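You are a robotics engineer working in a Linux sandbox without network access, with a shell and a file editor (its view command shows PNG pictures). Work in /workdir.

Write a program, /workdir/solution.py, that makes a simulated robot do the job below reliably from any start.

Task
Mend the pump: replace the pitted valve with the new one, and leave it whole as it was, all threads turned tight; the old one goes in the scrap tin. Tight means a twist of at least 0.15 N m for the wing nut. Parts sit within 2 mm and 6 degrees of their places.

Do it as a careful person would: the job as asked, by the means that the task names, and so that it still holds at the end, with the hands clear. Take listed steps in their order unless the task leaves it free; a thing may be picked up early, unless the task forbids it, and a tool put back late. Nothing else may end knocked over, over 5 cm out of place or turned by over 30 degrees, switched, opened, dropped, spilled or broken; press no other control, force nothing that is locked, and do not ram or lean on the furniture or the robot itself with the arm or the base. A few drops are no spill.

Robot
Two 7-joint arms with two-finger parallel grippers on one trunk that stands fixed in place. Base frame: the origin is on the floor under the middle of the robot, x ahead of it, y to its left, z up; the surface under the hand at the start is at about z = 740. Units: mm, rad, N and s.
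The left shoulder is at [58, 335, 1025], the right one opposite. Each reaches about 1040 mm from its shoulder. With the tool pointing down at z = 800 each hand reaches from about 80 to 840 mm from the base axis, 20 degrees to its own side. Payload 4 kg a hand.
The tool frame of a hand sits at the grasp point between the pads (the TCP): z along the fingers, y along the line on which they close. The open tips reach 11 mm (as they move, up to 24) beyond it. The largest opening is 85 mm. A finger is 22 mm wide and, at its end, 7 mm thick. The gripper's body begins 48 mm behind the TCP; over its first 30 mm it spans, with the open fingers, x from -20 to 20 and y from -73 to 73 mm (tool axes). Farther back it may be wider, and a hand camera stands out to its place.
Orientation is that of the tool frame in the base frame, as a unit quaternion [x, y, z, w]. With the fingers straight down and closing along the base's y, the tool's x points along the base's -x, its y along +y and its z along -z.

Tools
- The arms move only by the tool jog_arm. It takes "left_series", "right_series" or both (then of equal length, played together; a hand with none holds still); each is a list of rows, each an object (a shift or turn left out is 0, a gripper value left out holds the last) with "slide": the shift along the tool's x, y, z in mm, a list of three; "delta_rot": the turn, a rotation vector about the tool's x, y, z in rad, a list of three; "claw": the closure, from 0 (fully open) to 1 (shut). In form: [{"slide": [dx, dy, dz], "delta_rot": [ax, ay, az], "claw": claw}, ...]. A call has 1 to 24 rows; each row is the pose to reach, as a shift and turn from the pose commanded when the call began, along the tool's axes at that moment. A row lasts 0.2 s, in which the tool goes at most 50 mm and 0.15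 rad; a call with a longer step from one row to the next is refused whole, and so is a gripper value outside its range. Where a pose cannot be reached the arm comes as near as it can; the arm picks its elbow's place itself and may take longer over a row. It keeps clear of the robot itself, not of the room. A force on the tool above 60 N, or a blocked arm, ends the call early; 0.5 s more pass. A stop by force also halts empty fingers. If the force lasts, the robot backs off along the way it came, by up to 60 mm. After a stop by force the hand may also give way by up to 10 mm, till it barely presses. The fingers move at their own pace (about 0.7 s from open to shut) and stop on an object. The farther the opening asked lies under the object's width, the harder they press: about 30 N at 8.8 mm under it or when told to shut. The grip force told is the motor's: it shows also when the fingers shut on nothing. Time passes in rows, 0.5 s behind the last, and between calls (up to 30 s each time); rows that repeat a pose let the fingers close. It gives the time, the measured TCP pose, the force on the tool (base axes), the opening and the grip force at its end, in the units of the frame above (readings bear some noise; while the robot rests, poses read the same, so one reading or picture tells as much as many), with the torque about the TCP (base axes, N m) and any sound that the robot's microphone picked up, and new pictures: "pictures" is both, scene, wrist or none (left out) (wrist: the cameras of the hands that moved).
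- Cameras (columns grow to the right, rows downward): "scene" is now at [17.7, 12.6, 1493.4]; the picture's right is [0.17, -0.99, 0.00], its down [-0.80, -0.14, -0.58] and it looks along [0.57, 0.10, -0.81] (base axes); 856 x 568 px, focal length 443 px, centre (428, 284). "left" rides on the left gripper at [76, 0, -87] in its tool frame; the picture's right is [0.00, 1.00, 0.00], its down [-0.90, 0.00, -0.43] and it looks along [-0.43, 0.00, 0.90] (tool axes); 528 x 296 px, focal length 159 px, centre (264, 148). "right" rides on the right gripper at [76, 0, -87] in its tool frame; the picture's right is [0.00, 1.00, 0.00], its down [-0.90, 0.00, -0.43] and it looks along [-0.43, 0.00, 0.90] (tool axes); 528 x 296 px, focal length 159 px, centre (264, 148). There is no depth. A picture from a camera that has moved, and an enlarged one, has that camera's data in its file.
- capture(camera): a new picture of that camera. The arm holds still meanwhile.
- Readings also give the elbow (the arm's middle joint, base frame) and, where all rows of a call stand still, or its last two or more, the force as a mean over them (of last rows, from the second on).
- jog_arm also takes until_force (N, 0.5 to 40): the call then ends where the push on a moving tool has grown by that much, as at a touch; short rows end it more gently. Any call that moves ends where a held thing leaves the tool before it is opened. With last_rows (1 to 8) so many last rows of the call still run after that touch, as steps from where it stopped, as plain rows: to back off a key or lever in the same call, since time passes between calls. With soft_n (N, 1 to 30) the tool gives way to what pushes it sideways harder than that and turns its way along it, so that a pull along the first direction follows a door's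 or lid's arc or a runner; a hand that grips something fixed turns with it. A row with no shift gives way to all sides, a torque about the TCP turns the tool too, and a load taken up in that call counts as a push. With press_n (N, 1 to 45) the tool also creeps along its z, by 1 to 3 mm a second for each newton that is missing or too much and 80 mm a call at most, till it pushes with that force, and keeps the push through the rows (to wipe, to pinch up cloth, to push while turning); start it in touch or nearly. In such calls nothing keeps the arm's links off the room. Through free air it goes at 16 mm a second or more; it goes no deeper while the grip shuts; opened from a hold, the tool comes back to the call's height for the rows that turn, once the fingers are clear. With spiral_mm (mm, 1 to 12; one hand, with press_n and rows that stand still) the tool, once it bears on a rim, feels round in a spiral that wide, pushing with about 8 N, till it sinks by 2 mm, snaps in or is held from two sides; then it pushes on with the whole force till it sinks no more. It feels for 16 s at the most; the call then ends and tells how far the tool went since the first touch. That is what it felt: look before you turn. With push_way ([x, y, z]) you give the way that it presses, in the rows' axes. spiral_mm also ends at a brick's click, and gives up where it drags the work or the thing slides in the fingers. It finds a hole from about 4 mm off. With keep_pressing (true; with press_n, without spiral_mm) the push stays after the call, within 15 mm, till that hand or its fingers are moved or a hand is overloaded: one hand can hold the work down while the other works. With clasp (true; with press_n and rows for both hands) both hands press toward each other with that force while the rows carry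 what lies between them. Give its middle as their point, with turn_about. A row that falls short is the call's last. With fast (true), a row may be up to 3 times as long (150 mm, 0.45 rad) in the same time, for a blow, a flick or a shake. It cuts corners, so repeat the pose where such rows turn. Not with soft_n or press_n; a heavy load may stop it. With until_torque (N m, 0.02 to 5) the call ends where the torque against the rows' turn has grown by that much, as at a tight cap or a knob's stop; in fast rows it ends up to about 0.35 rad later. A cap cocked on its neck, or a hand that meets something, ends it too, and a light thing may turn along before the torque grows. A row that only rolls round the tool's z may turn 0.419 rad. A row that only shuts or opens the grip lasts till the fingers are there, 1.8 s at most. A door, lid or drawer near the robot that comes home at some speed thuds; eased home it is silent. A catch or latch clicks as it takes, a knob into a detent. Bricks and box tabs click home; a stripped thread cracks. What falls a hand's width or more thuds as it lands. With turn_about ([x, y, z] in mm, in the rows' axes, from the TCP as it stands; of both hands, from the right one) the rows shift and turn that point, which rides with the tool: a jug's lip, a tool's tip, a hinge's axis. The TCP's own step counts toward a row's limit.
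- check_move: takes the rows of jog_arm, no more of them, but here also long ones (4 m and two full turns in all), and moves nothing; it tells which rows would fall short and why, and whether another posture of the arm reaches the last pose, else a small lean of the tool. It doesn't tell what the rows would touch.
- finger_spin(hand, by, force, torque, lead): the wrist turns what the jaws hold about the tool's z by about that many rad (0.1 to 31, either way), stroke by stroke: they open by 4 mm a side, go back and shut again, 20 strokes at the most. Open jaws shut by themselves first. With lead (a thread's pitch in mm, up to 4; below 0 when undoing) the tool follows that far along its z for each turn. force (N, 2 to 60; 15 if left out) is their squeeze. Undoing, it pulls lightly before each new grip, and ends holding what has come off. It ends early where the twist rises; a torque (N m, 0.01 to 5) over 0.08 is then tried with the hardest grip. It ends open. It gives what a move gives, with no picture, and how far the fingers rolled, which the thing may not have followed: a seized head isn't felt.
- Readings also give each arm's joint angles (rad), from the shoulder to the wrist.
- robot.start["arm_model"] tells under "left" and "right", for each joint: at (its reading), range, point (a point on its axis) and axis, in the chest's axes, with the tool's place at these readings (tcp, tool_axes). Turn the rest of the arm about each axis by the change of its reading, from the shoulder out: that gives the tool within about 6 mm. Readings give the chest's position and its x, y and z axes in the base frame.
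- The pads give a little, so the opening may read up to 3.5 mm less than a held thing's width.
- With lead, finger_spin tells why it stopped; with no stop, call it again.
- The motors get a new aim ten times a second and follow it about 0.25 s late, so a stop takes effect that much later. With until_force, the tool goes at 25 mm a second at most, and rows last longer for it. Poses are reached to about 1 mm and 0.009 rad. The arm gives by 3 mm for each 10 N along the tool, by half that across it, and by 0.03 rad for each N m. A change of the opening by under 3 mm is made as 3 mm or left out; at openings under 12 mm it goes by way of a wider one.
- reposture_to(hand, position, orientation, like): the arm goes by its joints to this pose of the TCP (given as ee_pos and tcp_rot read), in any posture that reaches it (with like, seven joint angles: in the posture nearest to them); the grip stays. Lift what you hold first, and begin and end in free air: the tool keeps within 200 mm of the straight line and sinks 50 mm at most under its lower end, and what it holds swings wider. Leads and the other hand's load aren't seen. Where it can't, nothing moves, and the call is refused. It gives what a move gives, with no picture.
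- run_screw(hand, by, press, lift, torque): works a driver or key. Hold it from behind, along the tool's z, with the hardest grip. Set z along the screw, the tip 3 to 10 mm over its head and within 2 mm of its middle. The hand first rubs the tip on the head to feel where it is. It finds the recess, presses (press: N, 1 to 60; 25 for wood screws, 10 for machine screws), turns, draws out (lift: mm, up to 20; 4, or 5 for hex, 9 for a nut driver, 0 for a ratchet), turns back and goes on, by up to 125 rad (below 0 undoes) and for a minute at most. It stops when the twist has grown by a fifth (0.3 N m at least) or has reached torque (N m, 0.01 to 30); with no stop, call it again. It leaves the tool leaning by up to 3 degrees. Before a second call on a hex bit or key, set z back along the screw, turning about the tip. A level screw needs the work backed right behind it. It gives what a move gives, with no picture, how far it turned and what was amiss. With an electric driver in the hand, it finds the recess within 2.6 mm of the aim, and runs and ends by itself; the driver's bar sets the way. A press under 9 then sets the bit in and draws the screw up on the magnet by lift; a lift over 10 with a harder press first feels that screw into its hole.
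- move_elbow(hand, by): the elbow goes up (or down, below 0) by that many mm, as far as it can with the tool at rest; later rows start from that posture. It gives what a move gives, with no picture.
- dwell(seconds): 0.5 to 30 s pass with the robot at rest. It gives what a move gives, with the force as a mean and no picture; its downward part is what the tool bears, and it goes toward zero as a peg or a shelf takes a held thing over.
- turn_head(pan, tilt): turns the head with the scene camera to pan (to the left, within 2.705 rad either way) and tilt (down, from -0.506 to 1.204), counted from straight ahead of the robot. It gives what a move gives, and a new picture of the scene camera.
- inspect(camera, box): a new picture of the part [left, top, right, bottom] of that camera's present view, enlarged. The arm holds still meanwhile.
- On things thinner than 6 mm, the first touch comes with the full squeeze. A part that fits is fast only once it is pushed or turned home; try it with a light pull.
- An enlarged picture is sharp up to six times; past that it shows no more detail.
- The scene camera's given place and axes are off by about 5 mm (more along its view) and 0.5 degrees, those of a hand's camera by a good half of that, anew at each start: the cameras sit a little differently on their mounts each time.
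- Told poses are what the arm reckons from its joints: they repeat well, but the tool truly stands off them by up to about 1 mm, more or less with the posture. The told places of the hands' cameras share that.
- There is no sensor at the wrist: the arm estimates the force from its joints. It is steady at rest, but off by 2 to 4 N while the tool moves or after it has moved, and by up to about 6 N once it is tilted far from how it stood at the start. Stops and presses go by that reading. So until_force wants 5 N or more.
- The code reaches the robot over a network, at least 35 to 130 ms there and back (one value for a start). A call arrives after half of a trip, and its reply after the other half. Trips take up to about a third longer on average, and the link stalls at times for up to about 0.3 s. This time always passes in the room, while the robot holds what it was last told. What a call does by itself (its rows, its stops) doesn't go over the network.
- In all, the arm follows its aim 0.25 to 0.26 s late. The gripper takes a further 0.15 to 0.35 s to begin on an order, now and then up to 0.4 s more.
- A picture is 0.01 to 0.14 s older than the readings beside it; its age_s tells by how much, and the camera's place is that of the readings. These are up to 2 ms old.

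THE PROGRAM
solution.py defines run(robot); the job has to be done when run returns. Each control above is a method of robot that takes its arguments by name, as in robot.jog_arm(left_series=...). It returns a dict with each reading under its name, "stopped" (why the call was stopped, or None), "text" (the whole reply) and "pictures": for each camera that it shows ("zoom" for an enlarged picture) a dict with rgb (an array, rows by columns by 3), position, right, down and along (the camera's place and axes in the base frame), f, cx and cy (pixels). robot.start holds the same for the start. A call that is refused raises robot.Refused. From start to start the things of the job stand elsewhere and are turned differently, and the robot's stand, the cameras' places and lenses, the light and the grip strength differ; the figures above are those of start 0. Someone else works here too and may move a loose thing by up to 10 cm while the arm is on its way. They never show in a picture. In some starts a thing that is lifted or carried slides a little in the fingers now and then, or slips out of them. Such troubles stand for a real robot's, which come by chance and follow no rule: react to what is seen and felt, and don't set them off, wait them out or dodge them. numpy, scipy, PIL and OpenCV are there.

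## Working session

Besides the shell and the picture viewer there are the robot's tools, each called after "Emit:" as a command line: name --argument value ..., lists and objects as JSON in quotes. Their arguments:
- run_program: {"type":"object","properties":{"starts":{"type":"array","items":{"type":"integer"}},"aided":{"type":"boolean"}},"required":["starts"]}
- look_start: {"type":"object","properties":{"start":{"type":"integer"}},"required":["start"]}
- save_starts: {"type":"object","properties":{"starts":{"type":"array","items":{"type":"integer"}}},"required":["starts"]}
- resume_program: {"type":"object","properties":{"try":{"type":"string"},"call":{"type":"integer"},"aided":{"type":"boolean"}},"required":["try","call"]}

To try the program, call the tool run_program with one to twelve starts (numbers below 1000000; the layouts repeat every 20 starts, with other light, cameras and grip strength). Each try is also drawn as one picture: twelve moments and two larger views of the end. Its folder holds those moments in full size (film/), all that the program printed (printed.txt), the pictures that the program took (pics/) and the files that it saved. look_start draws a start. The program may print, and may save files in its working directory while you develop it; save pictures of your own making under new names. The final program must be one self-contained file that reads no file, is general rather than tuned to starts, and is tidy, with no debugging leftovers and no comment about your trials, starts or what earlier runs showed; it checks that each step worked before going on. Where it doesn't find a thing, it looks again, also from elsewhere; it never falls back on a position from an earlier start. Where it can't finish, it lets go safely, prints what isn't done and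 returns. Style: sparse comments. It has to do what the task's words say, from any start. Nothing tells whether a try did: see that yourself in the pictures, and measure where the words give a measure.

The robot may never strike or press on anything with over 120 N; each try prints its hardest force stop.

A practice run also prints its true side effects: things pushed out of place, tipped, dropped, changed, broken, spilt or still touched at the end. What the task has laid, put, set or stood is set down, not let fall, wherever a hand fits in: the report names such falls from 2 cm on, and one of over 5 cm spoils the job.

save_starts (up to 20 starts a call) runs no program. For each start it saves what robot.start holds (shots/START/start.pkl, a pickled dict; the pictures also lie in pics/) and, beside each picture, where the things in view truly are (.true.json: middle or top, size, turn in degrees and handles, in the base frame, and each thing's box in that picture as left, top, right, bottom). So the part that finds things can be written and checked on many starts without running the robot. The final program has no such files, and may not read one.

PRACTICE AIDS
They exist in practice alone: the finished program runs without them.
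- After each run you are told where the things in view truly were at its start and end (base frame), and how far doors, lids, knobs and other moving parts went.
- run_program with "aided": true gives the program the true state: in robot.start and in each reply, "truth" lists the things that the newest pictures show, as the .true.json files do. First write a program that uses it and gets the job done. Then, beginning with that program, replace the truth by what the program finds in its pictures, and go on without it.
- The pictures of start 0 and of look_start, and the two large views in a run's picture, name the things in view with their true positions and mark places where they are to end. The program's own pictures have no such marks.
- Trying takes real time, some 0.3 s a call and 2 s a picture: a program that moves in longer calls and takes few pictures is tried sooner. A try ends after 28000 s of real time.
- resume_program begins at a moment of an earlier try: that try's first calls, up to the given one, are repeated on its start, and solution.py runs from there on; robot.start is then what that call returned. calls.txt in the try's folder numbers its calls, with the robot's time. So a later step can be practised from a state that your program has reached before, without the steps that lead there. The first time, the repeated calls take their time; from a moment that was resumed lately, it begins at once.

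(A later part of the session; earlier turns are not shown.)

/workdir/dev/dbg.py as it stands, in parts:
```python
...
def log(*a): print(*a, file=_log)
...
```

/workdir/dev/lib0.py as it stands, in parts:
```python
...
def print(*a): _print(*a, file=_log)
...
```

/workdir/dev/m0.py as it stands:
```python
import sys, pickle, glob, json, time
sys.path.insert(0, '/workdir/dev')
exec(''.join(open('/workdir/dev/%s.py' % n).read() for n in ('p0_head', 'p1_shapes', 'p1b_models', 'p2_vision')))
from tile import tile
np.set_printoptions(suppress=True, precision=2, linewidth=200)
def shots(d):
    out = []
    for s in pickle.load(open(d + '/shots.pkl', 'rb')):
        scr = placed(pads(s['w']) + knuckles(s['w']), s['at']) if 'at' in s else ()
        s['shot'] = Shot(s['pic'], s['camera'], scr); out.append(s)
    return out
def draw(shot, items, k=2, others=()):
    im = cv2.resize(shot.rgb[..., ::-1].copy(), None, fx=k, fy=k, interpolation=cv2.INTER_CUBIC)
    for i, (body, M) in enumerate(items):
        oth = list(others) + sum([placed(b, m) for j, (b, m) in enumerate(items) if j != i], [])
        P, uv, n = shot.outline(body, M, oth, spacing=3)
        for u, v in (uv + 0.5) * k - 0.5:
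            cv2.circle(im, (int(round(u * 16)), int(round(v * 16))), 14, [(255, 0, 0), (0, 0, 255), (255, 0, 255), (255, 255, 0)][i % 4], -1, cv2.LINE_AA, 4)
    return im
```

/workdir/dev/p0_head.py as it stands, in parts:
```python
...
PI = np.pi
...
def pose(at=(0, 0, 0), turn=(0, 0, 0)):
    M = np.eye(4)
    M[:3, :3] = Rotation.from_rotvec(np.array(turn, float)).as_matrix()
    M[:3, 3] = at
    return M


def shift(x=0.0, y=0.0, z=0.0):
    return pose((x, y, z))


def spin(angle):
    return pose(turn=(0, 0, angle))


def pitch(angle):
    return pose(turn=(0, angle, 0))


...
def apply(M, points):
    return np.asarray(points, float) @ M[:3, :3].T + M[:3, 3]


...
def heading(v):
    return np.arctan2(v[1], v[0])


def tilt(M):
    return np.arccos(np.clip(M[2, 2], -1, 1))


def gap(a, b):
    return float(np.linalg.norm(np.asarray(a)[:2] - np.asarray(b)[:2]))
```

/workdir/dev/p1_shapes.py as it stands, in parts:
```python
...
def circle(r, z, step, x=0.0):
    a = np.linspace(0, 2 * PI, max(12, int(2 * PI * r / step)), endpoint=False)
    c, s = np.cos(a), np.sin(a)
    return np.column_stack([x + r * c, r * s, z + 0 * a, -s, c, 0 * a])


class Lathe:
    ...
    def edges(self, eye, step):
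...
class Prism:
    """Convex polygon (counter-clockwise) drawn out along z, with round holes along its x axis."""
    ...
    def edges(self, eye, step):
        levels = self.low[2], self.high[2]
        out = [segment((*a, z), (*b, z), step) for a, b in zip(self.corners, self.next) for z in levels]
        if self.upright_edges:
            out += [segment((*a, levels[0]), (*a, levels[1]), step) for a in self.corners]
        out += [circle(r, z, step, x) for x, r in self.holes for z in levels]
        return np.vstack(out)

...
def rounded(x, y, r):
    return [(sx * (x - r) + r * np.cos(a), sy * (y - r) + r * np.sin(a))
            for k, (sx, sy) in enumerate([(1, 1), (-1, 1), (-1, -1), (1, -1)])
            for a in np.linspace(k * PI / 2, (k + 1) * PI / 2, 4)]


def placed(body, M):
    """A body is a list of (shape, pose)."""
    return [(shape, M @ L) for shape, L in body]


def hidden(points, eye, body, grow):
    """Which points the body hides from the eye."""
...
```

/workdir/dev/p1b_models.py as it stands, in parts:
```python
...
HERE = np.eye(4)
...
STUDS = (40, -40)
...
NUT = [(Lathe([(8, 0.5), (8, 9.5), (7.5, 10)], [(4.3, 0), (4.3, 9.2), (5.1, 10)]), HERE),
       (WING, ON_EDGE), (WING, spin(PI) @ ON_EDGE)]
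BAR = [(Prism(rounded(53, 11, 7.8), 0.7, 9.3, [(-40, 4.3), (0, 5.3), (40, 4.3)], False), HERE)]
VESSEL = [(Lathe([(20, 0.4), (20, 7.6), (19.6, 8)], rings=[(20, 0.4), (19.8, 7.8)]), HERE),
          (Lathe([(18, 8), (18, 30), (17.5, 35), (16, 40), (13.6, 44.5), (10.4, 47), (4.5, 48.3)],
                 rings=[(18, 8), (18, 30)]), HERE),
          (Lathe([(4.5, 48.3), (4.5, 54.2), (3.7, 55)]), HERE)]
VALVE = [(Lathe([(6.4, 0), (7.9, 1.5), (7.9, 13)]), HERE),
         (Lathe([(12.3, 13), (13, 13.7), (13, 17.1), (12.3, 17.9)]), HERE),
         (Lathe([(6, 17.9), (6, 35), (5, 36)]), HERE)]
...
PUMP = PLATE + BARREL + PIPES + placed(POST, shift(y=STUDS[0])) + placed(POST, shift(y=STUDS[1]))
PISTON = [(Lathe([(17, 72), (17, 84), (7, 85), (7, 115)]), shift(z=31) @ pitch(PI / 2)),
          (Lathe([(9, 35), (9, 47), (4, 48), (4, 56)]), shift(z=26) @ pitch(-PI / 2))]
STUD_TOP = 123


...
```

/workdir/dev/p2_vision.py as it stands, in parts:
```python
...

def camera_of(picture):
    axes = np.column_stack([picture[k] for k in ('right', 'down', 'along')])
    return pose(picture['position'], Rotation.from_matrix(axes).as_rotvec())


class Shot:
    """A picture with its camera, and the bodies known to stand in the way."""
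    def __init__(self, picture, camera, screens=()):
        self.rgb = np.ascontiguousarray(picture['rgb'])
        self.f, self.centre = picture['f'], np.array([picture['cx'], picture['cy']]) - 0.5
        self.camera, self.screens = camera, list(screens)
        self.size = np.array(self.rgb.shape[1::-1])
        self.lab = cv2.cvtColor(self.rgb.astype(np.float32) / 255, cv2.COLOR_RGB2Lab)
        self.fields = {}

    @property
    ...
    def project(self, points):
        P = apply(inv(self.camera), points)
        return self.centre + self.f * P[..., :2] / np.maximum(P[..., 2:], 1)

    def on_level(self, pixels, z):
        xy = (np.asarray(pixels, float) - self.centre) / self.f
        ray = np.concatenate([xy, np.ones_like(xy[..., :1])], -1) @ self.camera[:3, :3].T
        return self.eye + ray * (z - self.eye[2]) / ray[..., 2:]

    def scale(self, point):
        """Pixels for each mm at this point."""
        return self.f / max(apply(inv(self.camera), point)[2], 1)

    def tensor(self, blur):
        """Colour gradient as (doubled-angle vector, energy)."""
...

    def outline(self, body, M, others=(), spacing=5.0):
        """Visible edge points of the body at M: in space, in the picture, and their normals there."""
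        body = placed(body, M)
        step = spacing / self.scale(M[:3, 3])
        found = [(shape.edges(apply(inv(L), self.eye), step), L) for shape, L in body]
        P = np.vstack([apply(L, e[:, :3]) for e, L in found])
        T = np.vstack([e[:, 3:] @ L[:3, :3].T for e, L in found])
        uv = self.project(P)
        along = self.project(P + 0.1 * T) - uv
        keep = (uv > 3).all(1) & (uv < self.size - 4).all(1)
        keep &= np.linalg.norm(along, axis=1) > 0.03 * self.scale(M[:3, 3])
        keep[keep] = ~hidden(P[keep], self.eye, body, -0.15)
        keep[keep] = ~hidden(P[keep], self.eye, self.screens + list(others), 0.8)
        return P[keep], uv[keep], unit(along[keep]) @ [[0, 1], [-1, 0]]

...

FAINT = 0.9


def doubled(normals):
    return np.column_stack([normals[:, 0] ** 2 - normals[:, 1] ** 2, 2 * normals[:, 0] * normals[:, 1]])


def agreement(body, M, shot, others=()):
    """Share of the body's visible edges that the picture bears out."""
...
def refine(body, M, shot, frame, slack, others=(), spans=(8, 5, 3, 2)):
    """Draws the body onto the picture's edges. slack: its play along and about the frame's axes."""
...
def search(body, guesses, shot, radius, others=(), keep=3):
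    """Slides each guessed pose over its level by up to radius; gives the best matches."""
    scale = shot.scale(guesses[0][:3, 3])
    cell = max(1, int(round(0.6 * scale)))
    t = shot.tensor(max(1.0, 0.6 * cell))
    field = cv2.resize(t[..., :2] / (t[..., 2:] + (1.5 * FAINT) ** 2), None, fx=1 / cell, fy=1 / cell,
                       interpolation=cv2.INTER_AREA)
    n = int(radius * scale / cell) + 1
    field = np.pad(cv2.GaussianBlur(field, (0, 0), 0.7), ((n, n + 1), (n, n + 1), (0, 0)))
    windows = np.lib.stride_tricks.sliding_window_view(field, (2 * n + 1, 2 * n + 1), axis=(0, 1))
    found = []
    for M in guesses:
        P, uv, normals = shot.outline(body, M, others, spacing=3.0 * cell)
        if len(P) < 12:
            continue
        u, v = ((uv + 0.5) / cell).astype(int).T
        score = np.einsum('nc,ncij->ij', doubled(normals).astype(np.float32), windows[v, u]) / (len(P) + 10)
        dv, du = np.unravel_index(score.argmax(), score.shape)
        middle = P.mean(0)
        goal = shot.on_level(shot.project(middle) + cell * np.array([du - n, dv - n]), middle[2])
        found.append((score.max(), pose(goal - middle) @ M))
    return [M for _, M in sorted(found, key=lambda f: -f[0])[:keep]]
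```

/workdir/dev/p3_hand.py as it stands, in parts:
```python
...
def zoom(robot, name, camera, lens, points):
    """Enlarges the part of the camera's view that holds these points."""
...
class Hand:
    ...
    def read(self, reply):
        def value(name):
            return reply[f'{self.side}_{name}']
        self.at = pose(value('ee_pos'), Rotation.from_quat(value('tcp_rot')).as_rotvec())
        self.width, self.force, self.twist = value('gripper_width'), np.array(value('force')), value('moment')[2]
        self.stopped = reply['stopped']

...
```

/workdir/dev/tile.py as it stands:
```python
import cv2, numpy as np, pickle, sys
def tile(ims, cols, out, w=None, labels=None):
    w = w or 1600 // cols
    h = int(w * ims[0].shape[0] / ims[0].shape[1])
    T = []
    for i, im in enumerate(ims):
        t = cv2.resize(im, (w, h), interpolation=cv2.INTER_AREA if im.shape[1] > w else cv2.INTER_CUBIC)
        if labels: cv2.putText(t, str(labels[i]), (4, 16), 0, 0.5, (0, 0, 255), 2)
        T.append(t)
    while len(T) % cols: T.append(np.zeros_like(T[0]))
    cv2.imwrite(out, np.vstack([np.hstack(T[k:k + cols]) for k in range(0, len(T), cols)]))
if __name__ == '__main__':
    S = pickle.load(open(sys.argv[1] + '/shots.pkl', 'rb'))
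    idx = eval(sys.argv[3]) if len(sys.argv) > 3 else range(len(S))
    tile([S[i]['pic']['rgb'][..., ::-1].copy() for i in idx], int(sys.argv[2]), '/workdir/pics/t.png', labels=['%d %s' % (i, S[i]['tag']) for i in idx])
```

```bash
cd /workdir; python3 - <<'E'
s=open('dev/p1b_models.py').read()
s=s.replace("STUD_TOP = 123\n","TIN = [(Prism(rounded(50, 42.5, 10), 1, 21.5, (), False), HERE), (Prism(rounded(47, 39.5, 7), 21.5, 22, (), False), HERE)]\n")
open('dev/p1b_models.py','w').write(s)
s=open('dev/p2_vision.py').read()
s=s.replace("""        self.fields = {}
""","""        r, g, b = np.log(cv2.GaussianBlur(self.rgb, (0, 0), 0.8) + np.float32(8)).transpose(2, 0, 1)
        self.hues = r - g, g - b, np.exp((r + g + b) / 3)
        self.fields = {}
""")
s=s.replace("""    def scale(self, point):""","""    def sample(self, image, points):
        uv = self.project(points).astype(np.float32).reshape(-1, np.shape(points)[-2], 2)
        return cv2.remap(image.astype(np.float32), uv, None, cv2.INTER_LINEAR).reshape(np.shape(points)[:-1])

    def scale(self, point):""")
s=s.replace("""    def outline(self, body""","""    def busy(self):
        \"\"\"From 0 on plain surfaces to 1 on edges.\"\"\"
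        energy = self.tensor(1.0)[..., 2]
        return energy / (energy + (3 * FAINT) ** 2)

    def outline(self, body""")
s=s.replace("\n\nFAINT = 0.9\n\n\ndef doubled","\n\ndef doubled").replace("def camera_of(","FAINT = 0.9\n\n\ndef camera_of(")
open('dev/p2_vision.py','w').write(s)
E
cat > dev/p2b_things.py <<'E'
# ---------------------------------------------------------------- finding things

# Tints are tests on log(red / green), log(green / blue) and brightness.
def brass(rg, gb, light):
    return gb > 0.6


def copper(rg, gb, light):
    return (rg > 0.25) & (gb > 0.28)


def teal(rg, gb, light):
    return rg < -0.2


def blue(rg, gb, light):
    return gb < -0.1


def black(rg, gb, light):
    return (light < 115) & (abs(rg) < 0.14) & (abs(gb) < 0.18)


def cloud(body):
    return np.vstack([apply(L, shape.edges(np.array(eye), 4.0)[:, :3])
                      for shape, L in body for eye in ((900, 0, 0), (0, 900, 0))])


class Thing:
    """period: the turn after which it looks the same, 0 if round. lies: (tilt, roll) of the ways it lies toppled."""

    def __init__(self, name, body, tint, period=0.0, lies=(), share=0.2):
        self.name, self.body, self.tint, self.period, self.share = name, body, tint, period, share
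        self.rests = [HERE] + [pitch(np.radians(a)) @ spin(np.radians(b)) for a, b in lies]
        self.points = cloud(body)
        self.middle = np.array([0, 0, self.points[:, 2].max() / 2])
        self.size = np.linalg.norm(self.points - self.middle, axis=1).max()
        self.pose = None

    @property
    def centre(self):
        return apply(self.pose, self.middle)

    def resting(self, turn, floor):
        """The pose with this turn that stands on the given point."""
        return pose(floor - np.append(apply(turn, self.middle)[:2], apply(turn, self.points)[:, 2].min())) @ turn

    def guesses(self, rest, floor):
        period = self.period if rest is HERE else 2 * PI
        step = min(0.27, max(7 / self.size, 0.12))
        return [self.resting(spin(a) @ rest, floor) for a in np.arange(0, period + 1e-6, step)]

    def score(self, M, shot, others):
        _, uv, _ = shot.outline(self.body, M, others)
        if len(uv) < 15:
            return 0.0
        inside = np.zeros(shot.rgb.shape[:2], np.uint8)
        cv2.fillConvexPoly(inside, cv2.convexHull(uv.astype(np.int32)), 1)
        tinted = self.tint(*(hue[inside > 0] for hue in shot.hues)).mean()
        length = 5 * len(uv) / shot.scale(M[:3, 3])
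        return agreement(self.body, M, shot, others) * min(tinted / self.share, length / (4 * self.size), 1)

    def fit(self, M, shot, others, slack, spans=(12, 8, 5, 3, 2)):
        M = refine(self.body, M, shot, pose(apply(M, self.middle)), slack, others, spans)
        return self.score(M, shot, others), M

    def match(self, shot, floor, radius, others=(), rise=8):
        """Best score and pose near a point on the floor, however the thing lies."""
        fits = [(0.0, HERE)]
        for rest in self.rests:
            sway = 0 if rest is HERE else 0.2
            fits += [self.fit(M, shot, others, (8, 8, rise, sway, sway, 0.2))
                     for M in search(self.body, self.guesses(rest, floor), shot, radius, others, 2)]
        return best(fits)

    def sightings(self, shot, near, others=(), rise=8, most=12):
        """Places anywhere in the picture where the thing may be, the likeliest first."""
        scale = shot.scale(near)
        tinted = cv2.dilate(self.tint(*shot.hues).astype(np.float32), np.ones((3, 3)))
        interest = cv2.GaussianBlur(tinted * shot.busy(), (0, 0), 0.4 * self.size * scale)
        window = np.ones((int(self.size * scale) | 1,) * 2)
        v, u = np.nonzero((interest >= cv2.dilate(interest, window)) & (interest > 0.02))
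        seeds = shot.on_level(np.column_stack([u, v]), near[2] + self.middle[2])
        seeds = seeds[~hidden(seeds, shot.eye, shot.screens + list(others), 1.0)]
        seeds = sorted(seeds - self.middle, key=lambda seed: gap(seed, near))[:most]
        found = [self.match(shot, seed, 0.7 * self.size, others, rise) for seed in seeds]
        return sorted((f for f in found if f[0] > 0.25), key=lambda f: gap(f[1][:3, 3], near) / 3000 - f[0])


def best(fits):
    return max(fits, key=lambda fit: fit[0])


def free_floor(shot, middle):
    """Points of a grid on the board's level, and how far the bare board stretches round each."""
    step = 4
    grid = np.stack([*np.mgrid[-260:261:step, -340:341:step], np.zeros((131, 171))], -1) + middle
    rg, gb, light = (shot.sample(hue, grid) for hue in shot.hues)
    bare = (rg > 0) & (rg < 0.3) & (gb > 0.15) & (gb < 0.55) & (light > 80)
    if bare.any():
        bare &= (abs(rg - np.median(rg[bare])) < 0.07) & (abs(gb - np.median(gb[bare])) < 0.13)
    bare &= shot.sample(shot.busy(), grid) < 0.6
    return grid, step * cv2.distanceTransform(np.pad(bare, 1).astype(np.uint8), cv2.DIST_L2, 5)[1:-1, 1:-1]


E
sed -i "s/'p2_vision')))/'p2_vision', 'p2b_things')))/" dev/m0.py
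cat >> dev/m0.py <<'E'
def picfile(f):
    j = json.load(open(f[:-4] + '.json')); j['rgb'] = cv2.imread(f)[..., ::-1].copy()
    if 'cx' not in j: print(j.keys())
    return j
E
cat runs/018_start24/pics/002_zoom.json; ls runs/018_start24/pics
```

```text
{"position": [308.1, 375.9, 1136.7], "right": [-0.2935, 0.956, 0.0004], "down": [0.8615, 0.2643, 0.4335], "along": [0.4143, 0.1275, -0.9012], "f": 413.5, "cx": 260.1, "cy": 54.5, "age_s": 0.054}000_left.json
000_left.png
000_right.json
000_right.png
000_scene.json
000_scene.png
002_zoom.json
002_zoom.png
005_zoom.json
005_zoom.png
006_zoom.json
006_zoom.png
007_zoom.json
007_zoom.png
008_zoom.json
008_zoom.png
012_zoom.json
012_zoom.png
018_zoom.json
018_zoom.png
021_zoom.json
021_zoom.png
023_zoom.json
023_zoom.png
```

```bash
cd /workdir
cat > /tmp/a.py <<'E'
exec(open('/workdir/dev/m0.py').read())
import os
WHOLE=PUMP+placed(VESSEL,shift(z=56))+placed(BAR,shift(z=104)@spin(PI/2))+sum([placed(NUT,shift(0,y,114)@spin(PI/2)) for y in STUDS],[])
pump=Thing('pump',WHOLE,copper,2*PI,share=0.03)
valve=Thing('valve',VALVE,brass,0,[(111,0),(68,0)])
tin=Thing('tin',TIN,blue,PI,share=0.5)
ims=[]
for d in sorted(glob.glob('/workdir/runs/01[78]_*')):
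    n=int(d.split('start')[1])
    T={t['name']:t for t in json.load(open('/workdir/shots/%d/pics/000_scene.true.json'%n))['things']}
    P=np.array(T['clamp bar']['centre'])-(0,0,109); V=np.array(T['new valve']['centre'])
    pics=[picfile(f) for f in sorted(glob.glob(d+'/pics/*zoom.png'))]; pics=[p for p in pics if p['rgb'].shape[1]==856]
    a,b=[Shot(p,camera_of(p)) for p in pics]
    t0=time.time()
    f=pump.sightings(a,np.array([550,0,755.]),rise=1,most=4); t1=time.time()
    M=f[0][1]
    s,M2=pump.match(b,M[:3,3]+apply(M,pump.middle)*0,20,rise=1)
    off=M2[:3,3]-P
    oth=placed(WHOLE+PISTON,M2)
    g=valve.sightings(b,M2[:3,3],oth); t2=time.time()
    k=tin.sightings(b,M2[:3,3],oth,rise=1,most=4); t3=time.time()
    print(n,'pump',[round(x[0],2) for x in f],M[:3,3]-P,'%.2f'%heading(M[:3,0]),'%.2f'%s,off,'| valve',[(round(x[0],2),(apply(x[1],valve.middle)-off-V).round().tolist(),round(np.degrees(tilt(x[1])))) for x in g[:3]],'| tin',[round(x[0],2) for x in k],k[0][1][:3,3]-off-T['pump tin']['top'],'%.1f %.1f %.1f'%(t1-t0,t2-t1,t3-t2))
    im=draw(b,[(WHOLE,M2),(VALVE,g[0][1]),(TIN,k[0][1])],1)
    grid,room=free_floor(b,M2[:3,3])
    for (u,v),r in zip(b.project(grid)[::2,::2].reshape(-1,2),room[::2,::2].ravel()):
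        if r>0: cv2.circle(im,(int(u),int(v)),1,(0,160,0) if r>35 else (0,0,0),-1)
    ims.append(im)
tile(ims[:6],3,'/workdir/pics/t.png',w=600)
E
python3 /tmp/a.py
```

```text
16 pump [0.73, 0.26] [-2.38 -7.53 -0.56] -0.00 0.76 [-1.71 -7.55 -1.41] | valve [(0.69, [2.0, 0.0, -1.0], 110), (0.53, [-164.0, 140.0, 2.0], 60), (0.5, [54.0, -493.0, -3.0], 129)] | tin [0.7, 0.7] [-0.46 -0.59 -4.88] 40.5 4.2 2.0
6 pump [0.69] [ 8.32 -5.17 -0.71] -0.01 0.75 [ 9.2  -5.19 -1.82] | valve [(0.62, [-144.0, 43.0, 19.0], 0), (0.6, [188.0, 18.0, 16.0], 71), (0.53, [-7.0, -10.0, 14.0], 66)] | tin [0.66, 0.66] [-0.71 -0.95 -4.71] 33.8 4.1 1.9
7 pump [0.69, 0.55] [ 0.59  1.27 -0.72] 0.01 0.73 [ 1.5   1.11 -2.08] | valve [(0.57, [-1.0, -1.0, 1.0], 122), (0.46, [143.0, -479.0, 3.0], 120), (0.44, [-69.0, 130.0, 6.0], 0)] | tin [0.7] [ 1.91 -0.25 -4.87] 24.5 4.6 1.3
0 pump [0.67] [-2.77 -1.39 -0.93] -0.01 0.73 [-1.31 -1.32 -2.76] | valve [(0.69, [0.0, -0.0, -1.0], 0), (0.62, [6.0, -518.0, -6.0], 119), (0.49, [-137.0, 130.0, -7.0], 124)] | tin [0.7, 0.69] [-3.71 -0.35 -4.62] 43.5 4.5 2.4
12 pump [0.6] [-10.15  -1.53  -0.59] -0.01 0.57 [-9.66 -1.46 -1.26] | valve [(0.72, [5.0, 1.0, -3.0], 0), (0.67, [54.0, 324.0, 1.0], 0), (0.62, [347.0, -311.0, -2.0], 60)] | tin [0.7, 0.7] [-2.51  3.14 -4.42] 38.2 4.0 2.1
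15 pump [0.7, 0.37, 0.27] [-1.2  -8.73 -0.38] 0.00 0.74 [-0.59 -8.85 -1.11] | valve [(0.75, [-0.0, 0.0, -2.0], 0), (0.49, [-172.0, 178.0, 0.0], 0), (0.45, [-90.0, 175.0, -3.0], 65)] | tin [0.62] [ 1.17 -1.28 -4.73] 27.0 3.6 0.7
22 pump [0.67, 0.67] [-2.68  7.38 -1.37] 0.00 0.71 [-1.19  7.43 -3.68] | valve [(0.65, [0.0, -1.0, -1.0], 0), (0.56, [271.0, -544.0, -3.0], 69), (np.float64(0.51), [-136.0, 71.0, 0.0], 0)] | tin [0.71, 0.71] [ 0.68  0.98 -5.04] 32.3 3.6 1.9
24 pump [0.66] [-1.28 -0.12 -0.18] -0.00 0.73 [-0.98 -0.09 -0.55] | valve [(0.7, [1.0, 1.0, -1.0], 0), (np.float64(0.68), [217.0, -511.0, -5.0], 118), (np.float64(0.51), [31.0, 217.0, 1.0], 0)] | tin [0.61, 0.61] [-2.53 -0.95 -4.93] 19.8 4.0 1.8
28 pump [0.59] [ 7.81  5.13 -0.84] 0.00 0.67 [ 9.45  5.34 -2.83] | valve [(0.75, [1.0, -0.0, -1.0], 0), (np.float64(0.67), [-72.0, 291.0, -4.0], 66), (0.6, [47.0, 315.0, 1.0], 0)] | tin [0.69] [ 1.1   0.54 -4.83] 32.9 4.2 1.2
3 pump [0.71] [-1.63  6.19 -1.14] 0.01 0.76 [-0.39  5.83 -3.01] | valve [(0.73, [-1.0, 1.0, -1.0], 0), (0.69, [-194.0, 146.0, 1.0], 0), (0.62, [-28.0, -559.0, -7.0], 111)] | tin [np.float64(0.59)] [ 0.21  1.2  -4.91] 40.9 4.9 0.8
30 pump [0.69, 0.28, 0.26] [  9.8  -12.31  -0.37] -0.01 0.74 [ 10.18 -12.24  -0.9 ] | valve [(0.74, [2.0, -0.0, -0.0], 0), (np.float64(0.43), [-180.0, 231.0, -1.0], 0), (0.43, [-293.0, 215.0, -4.0], 59)] | tin [0.66, 0.66] [ 0.3  -1.84 -4.57] 28.0 3.8 2.2
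33 pump [0.71] [ 1.48 -7.39 -0.85] -0.01 0.73 [ 2.31 -7.27 -2.24] | valve [(0.75, [-9.0, -5.0, 11.0], 0), (0.49, [-298.0, 129.0, 8.0], 58), (0.46, [25.0, -496.0, 6.0], 119)] | tin [0.72, 0.72] [-0.66 -1.03 -4.63] 32.2 3.8 2.1
37 pump [0.69, 0.38] [ 6.5  -1.33  0.07] 0.01 0.74 [ 6.11 -1.31  0.33] | valve [(0.73, [2.0, 2.0, -1.0], 0), (np.float64(0.57), [-161.0, 93.0, 1.0], 0), (0.56, [-36.0, -610.0, -4.0], 54)] | tin [0.61] [ 1.29 -0.96 -4.75] 26.9 3.6 0.7
5 pump [0.68, 0.33] [-5.49  2.31 -0.99] -0.00 0.75 [-4.12  2.1  -2.96] | valve [(0.67, [2.0, 0.0, -3.0], 0), (np.float64(0.53), [-1.0, 198.0, 1.0], 0), (0.52, [149.0, -477.0, -1.0], 51)] | tin [0.58, 0.58] [-3.33  0.42 -4.85] 26.4 3.9 1.5
9 pump [0.73] [ 5.35 -1.13 -0.45] 0.01 0.74 [ 5.69 -1.09 -1.11] | valve [(0.72, [-2.0, 1.0, -1.0], 0), (0.45, [-140.0, 68.0, -0.0], 0), (0.43, [201.0, -547.0, -7.0], 115)] | tin [0.71, 0.71] [ 2.39 -0.5  -4.45] 27.0 3.6 2.1
```

View /workdir/pics/t.png

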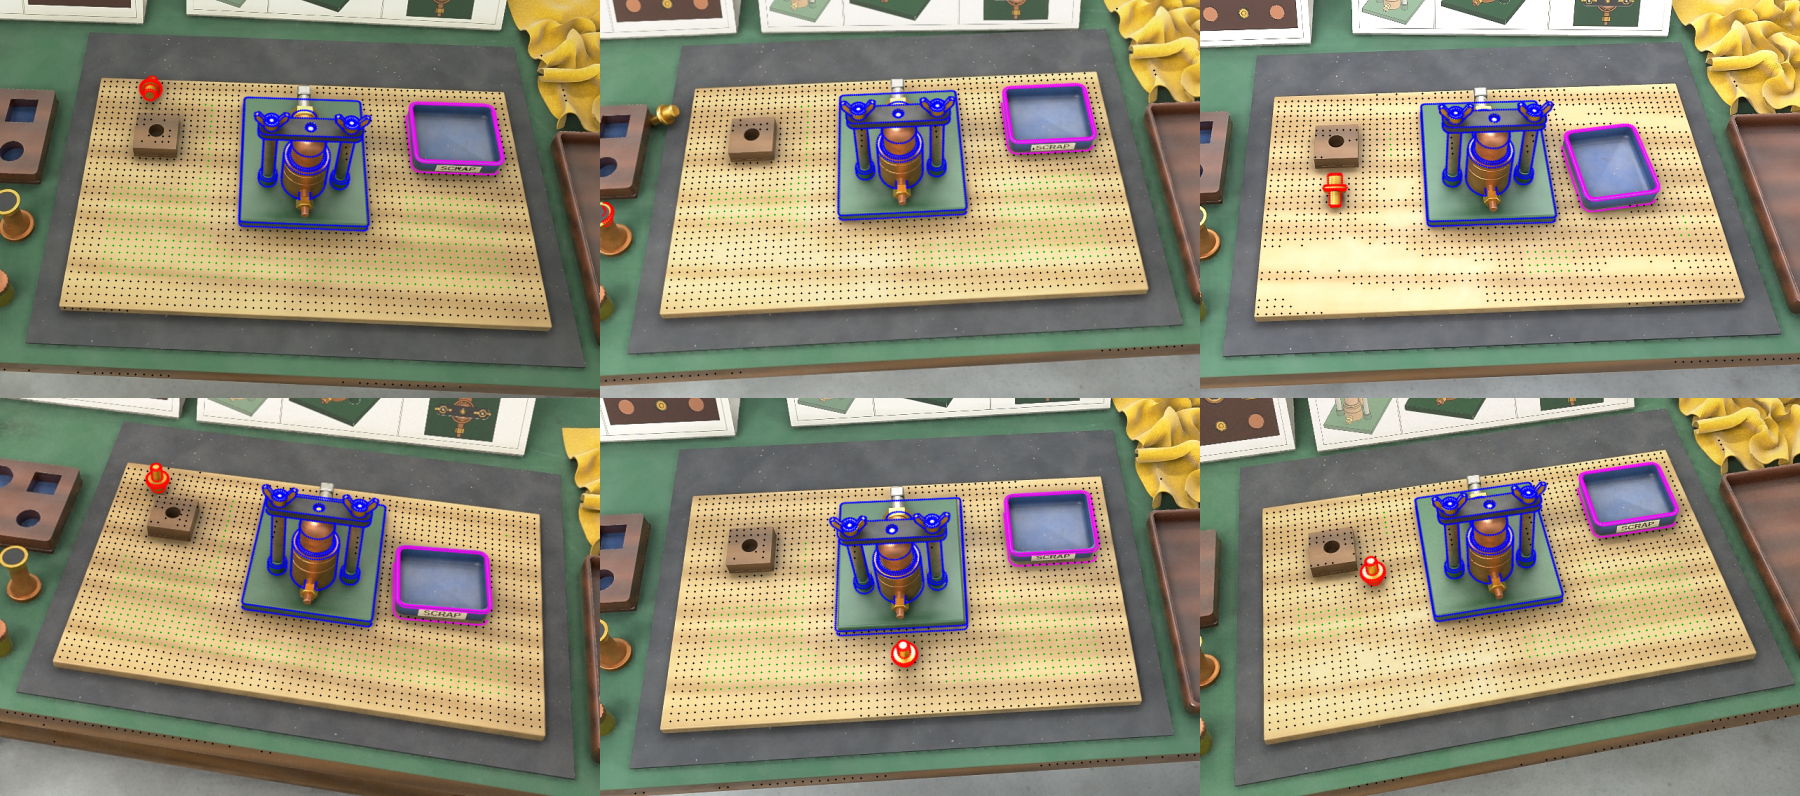

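```bash
cd /workdir; python3 - <<'E'
s=open('dev/p2_vision.py').read()
s=s.replace("cell = max(1, int(round(0.6 * scale)))","cell = max(1, int(round(max(0.6, radius / 28) * scale)))")
open('dev/p2_vision.py','w').write(s)
s=open('dev/p2b_things.py').read()
a=s.index("    def score(self"); b=s.index("    def fit(self")
s=s[:a]+'''    def tinted(self, uv, shot):
        """Share of the tint within an outline, and in a band round it."""
        inside = np.zeros(shot.rgb.shape[:2], np.uint8)
        hull = cv2.convexHull(uv.astype(np.int32))
        cv2.polylines(inside, [hull], True, 1, int(0.4 * np.ptp(uv, axis=0).max()) + 2)
        cv2.fillConvexPoly(inside, hull, 2)
        return [self.tint(*(hue[inside == k] for hue in shot.hues)).sum() / max((inside == k).sum(), 1) for k in (2, 1)]

    def score(self, M, shot, others):
        _, uv, _ = shot.outline(self.body, M, others)
        if len(uv) < 15:
            return 0.0
        length = 5 * len(uv) / shot.scale(M[:3, 3])
        support = min(self.tinted(uv, shot)[0] / self.share, length / (4 * self.size), 1)
        return agreement(self.body, M, shot, others) * support

'''+s[b:]
s=s.replace('''        return sorted((f for f in found if f[0] > 0.25), key=lambda f: gap(f[1][:3, 3], near) / 3000 - f[0])
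''','''
        def doubt(fit):
            score, M = fit
            return gap(M[:3, 3], near) / 2000 + 0.6 * self.tinted(shot.outline(self.body, M, others)[1], shot)[1] - score

        return sorted((fit for fit in found if fit[0] > 0.3), key=doubt)
''')
a=s.index("    bare = (rg > 0)"); 
s=s[:a]+'''    bare = (rg > -0.03) & (rg < 0.3) & (gb > 0.12) & (gb < 0.55) & (light > 80)
    if bare.any():
        bare &= (rg < np.median(rg[bare]) + 0.1) & (abs(gb - np.median(gb[bare]) - 0.03) < 0.17)
    bare &= shot.sample(shot.busy(), grid) < 0.6
    _, patches, stats, _ = cv2.connectedComponentsWithStats((~bare).astype(np.uint8))
    bare |= stats[patches, cv2.CC_STAT_AREA] < 4
    return grid, step * cv2.distanceTransform(np.pad(bare, 1).astype(np.uint8), cv2.DIST_L2, 5)[1:-1, 1:-1]


'''
open('dev/p2b_things.py','w').write(s)
s=open('/tmp/a.py').read()
s=s.replace("[(round(x[0],2),(apply(x[1],valve.middle)-off-V).round().tolist(),round(np.degrees(tilt(x[1])))) for x in g[:3]]","[('%.2f'%x[0],int(gap(apply(x[1],valve.middle)-off,V))) for x in g[:3]]").replace("[round(x[0],2) for x in f],M[:3,3]-P,","['%.2f'%x[0] for x in f],").replace("[round(x[0],2) for x in k],k[0][1][:3,3]-off-T['pump tin']['top'],","'%.2f'%k[0][0],")
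s=s.replace("    ims.append(im)","""    ims.append(im)
    if os.path.exists(d+'/shots.pkl'):
        S={s['tag']:s['shot'] for s in shots(d)}
        out=[]
        for tag in ('valve high','valve'):
            sc,M=valve.match(S[tag],np.array([V[0]+8,V[1]-9,755.]),30); out+=['%.2f'%sc,apply(M,valve.middle)-V,round(np.degrees(tilt(M)))]
        sc,M=pump.fit(pose(P+(1,1,0)),S['pump'],[],(3,3,3,0,0,.02)); out+=['| pump %.2f'%sc,M[:3,3]-P]
        sc,M=tin.match(S['tin'],np.array(T['pump tin']['top'])+(8,8,-4),25,rise=2); out+=['| tin %.2f'%sc,M[:3,3]-T['pump tin']['top']]
        print('    ',*out,'room',room.max())""")
open('/tmp/a.py','w').write(s)
E
python3 /tmp/a.py
```

```text
16 pump ['0.73'] -0.00 0.76 [-1.7  -7.55 -1.42] | valve [('0.69', 2), ('0.53', 215), ('0.42', 294)] | tin 0.70 4.8 5.3 0.8
     0.75 [ 1.99  1.26 -1.75] 110 0.75 [ 1.78  1.04 -0.58] 111 | pump 0.75 [ 0.33 -0.8   0.4 ] | tin 0.72 [-1.13 -0.76 -1.99] room 88.0
6 pump ['0.69'] -0.01 0.75 [ 9.2  -5.19 -1.82] | valve [('0.60', 188), ('0.62', 150), ('0.53', 12)] | tin 0.66 5.0 5.1 0.8
     0.64 [-2.3   1.02  5.13] 116 0.32 [ 3.13 -5.44  0.79] 61 | pump 0.75 [0.19 0.69 0.43] | tin 0.73 [-0.51  0.83 -0.69] room 88.0
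7 pump ['0.70'] 0.01 0.73 [ 1.46  1.12 -2.04] | valve [('0.57', 1), ('0.44', 147), ('0.43', 145)] | tin 0.70 4.4 5.9 0.6
     0.33 [-10.44  -0.     7.67] 0 0.41 [21.78  0.38 -0.12] 119 | pump 0.76 [-0.43 -0.99 -0.04] | tin 0.72 [-0.84 -0.46 -2.21] room 64.0
0 pump ['0.67'] -0.01 0.73 [-1.31 -1.32 -2.76] | valve [('0.69', 0), ('0.37', 276), ('0.49', 189)] | tin 0.70 4.8 5.1 0.9
12 pump ['0.60'] -0.01 0.57 [-9.67 -1.46 -1.25] | valve [('0.72', 5), ('0.67', 328), ('0.44', 303)] | tin 0.70 5.1 4.7 0.7
     0.76 [ 0.49 -0.83 -0.76] 0 0.74 [ 0.73 -0.64 -0.77] 0 | pump 0.75 [ 0.1  -0.71  0.65] | tin 0.72 [-1.4   0.46 -1.38] room 87.15039
15 pump ['0.70'] 0.00 0.74 [-0.6  -8.84 -1.09] | valve [('0.75', 0), ('0.49', 247), ('0.45', 197)] | tin 0.62 4.0 4.4 0.3
     0.78 [ 1.63  0.45 -2.39] 0 0.84 [1.05 0.33 0.06] 0 | pump 0.76 [-0.4  -0.16  0.81] | tin 0.71 [-1.49  0.25 -1.12] room 84.0
22 pump ['0.67', '0.67', '0.30'] 0.00 0.71 [-1.19  7.43 -3.68] | valve [('0.65', 0), ('0.51', 153), ('0.41', 88)] | tin 0.71 4.1 4.0 0.6
     0.75 [ 0.54  0.2  -1.46] 0 0.84 [ 0.53 -0.04  0.23] 0 | pump 0.76 [-0.01  0.4   0.49] | tin 0.71 [-0.94  0.35 -1.55] room 89.575195
24 pump ['0.66'] -0.00 0.73 [-0.98 -0.09 -0.55] | valve [('0.70', 1), ('0.51', 219), ('0.43', 445)] | tin 0.61 3.6 4.6 0.7
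28 pump ['0.59'] 0.00 0.67 [ 9.43  5.34 -2.81] | valve [('0.75', 1), ('0.67', 299), ('0.60', 318)] | tin 0.69 4.1 4.7 0.4
3 pump ['0.71'] 0.01 0.76 [-0.39  5.83 -3.01] | valve [('0.73', 1), ('0.69', 243), ('0.58', 529)] | tin 0.60 4.0 4.7 0.3
     0.79 [ 2.39  0.18 -5.3 ] 0 0.87 [0.89 0.51 0.04] 0 | pump 0.74 [-0.11 -0.42  0.39] | tin 0.70 [-0.8   0.29 -1.67] room 88.0
30 pump ['0.69'] -0.01 0.74 [ 10.19 -12.24  -0.91] | valve [('0.74', 1), ('0.42', 363), ('0.43', 293)] | tin 0.66 3.8 3.7 0.7
33 pump ['0.71'] -0.01 0.73 [ 2.31 -7.27 -2.24] | valve [('0.75', 10), ('0.48', 324), ('0.38', 499)] | tin 0.72 3.1 3.8 0.7
     0.37 [-1.66  0.4   4.01] 0 0.86 [ 0.43  0.44 -0.  ] 0 | pump 0.74 [ 0.1   0.41 -0.03] | tin 0.71 [-1.14  0.35 -1.34] room 88.0
37 pump ['0.69', '0.39'] 0.01 0.74 [ 6.1  -1.31  0.34] | valve [('0.73', 2), ('0.57', 186), ('0.57', 610)] | tin 0.61 3.6 3.6 0.2
     0.71 [ 0.87  0.38 -3.53] 0 0.85 [-0.08  0.31  0.41] 0 | pump 0.75 [-0.67 -0.44 -1.29] | tin 0.72 [-2.   -0.23 -2.72] room 88.0
5 pump ['0.68'] -0.00 0.75 [-4.13  2.1  -2.94] | valve [('0.67', 1), ('0.53', 197), ('0.52', 500)] | tin 0.58 3.5 4.1 0.5
     0.78 [ 0.67 -0.04 -2.12] 0 0.87 [ 0.43 -0.29  0.45] 0 | pump 0.73 [-0.19 -0.36  0.83] | tin 0.73 [-0.5   0.36 -1.31] room 88.0
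9 pump ['0.73'] 0.01 0.74 [ 5.68 -1.09 -1.1 ] | valve [('0.72', 2), ('0.45', 155), ('0.33', 544)] | tin 0.71 2.5 3.7 0.7
     0.73 [ 0.89  0.08 -1.73] 0 0.82 [ 0.43 -0.08  0.19] 0 | pump 0.74 [ 0.15 -0.16  0.36] | tin 0.74 [-1.69 -0.6  -1.53] room 88.0
```

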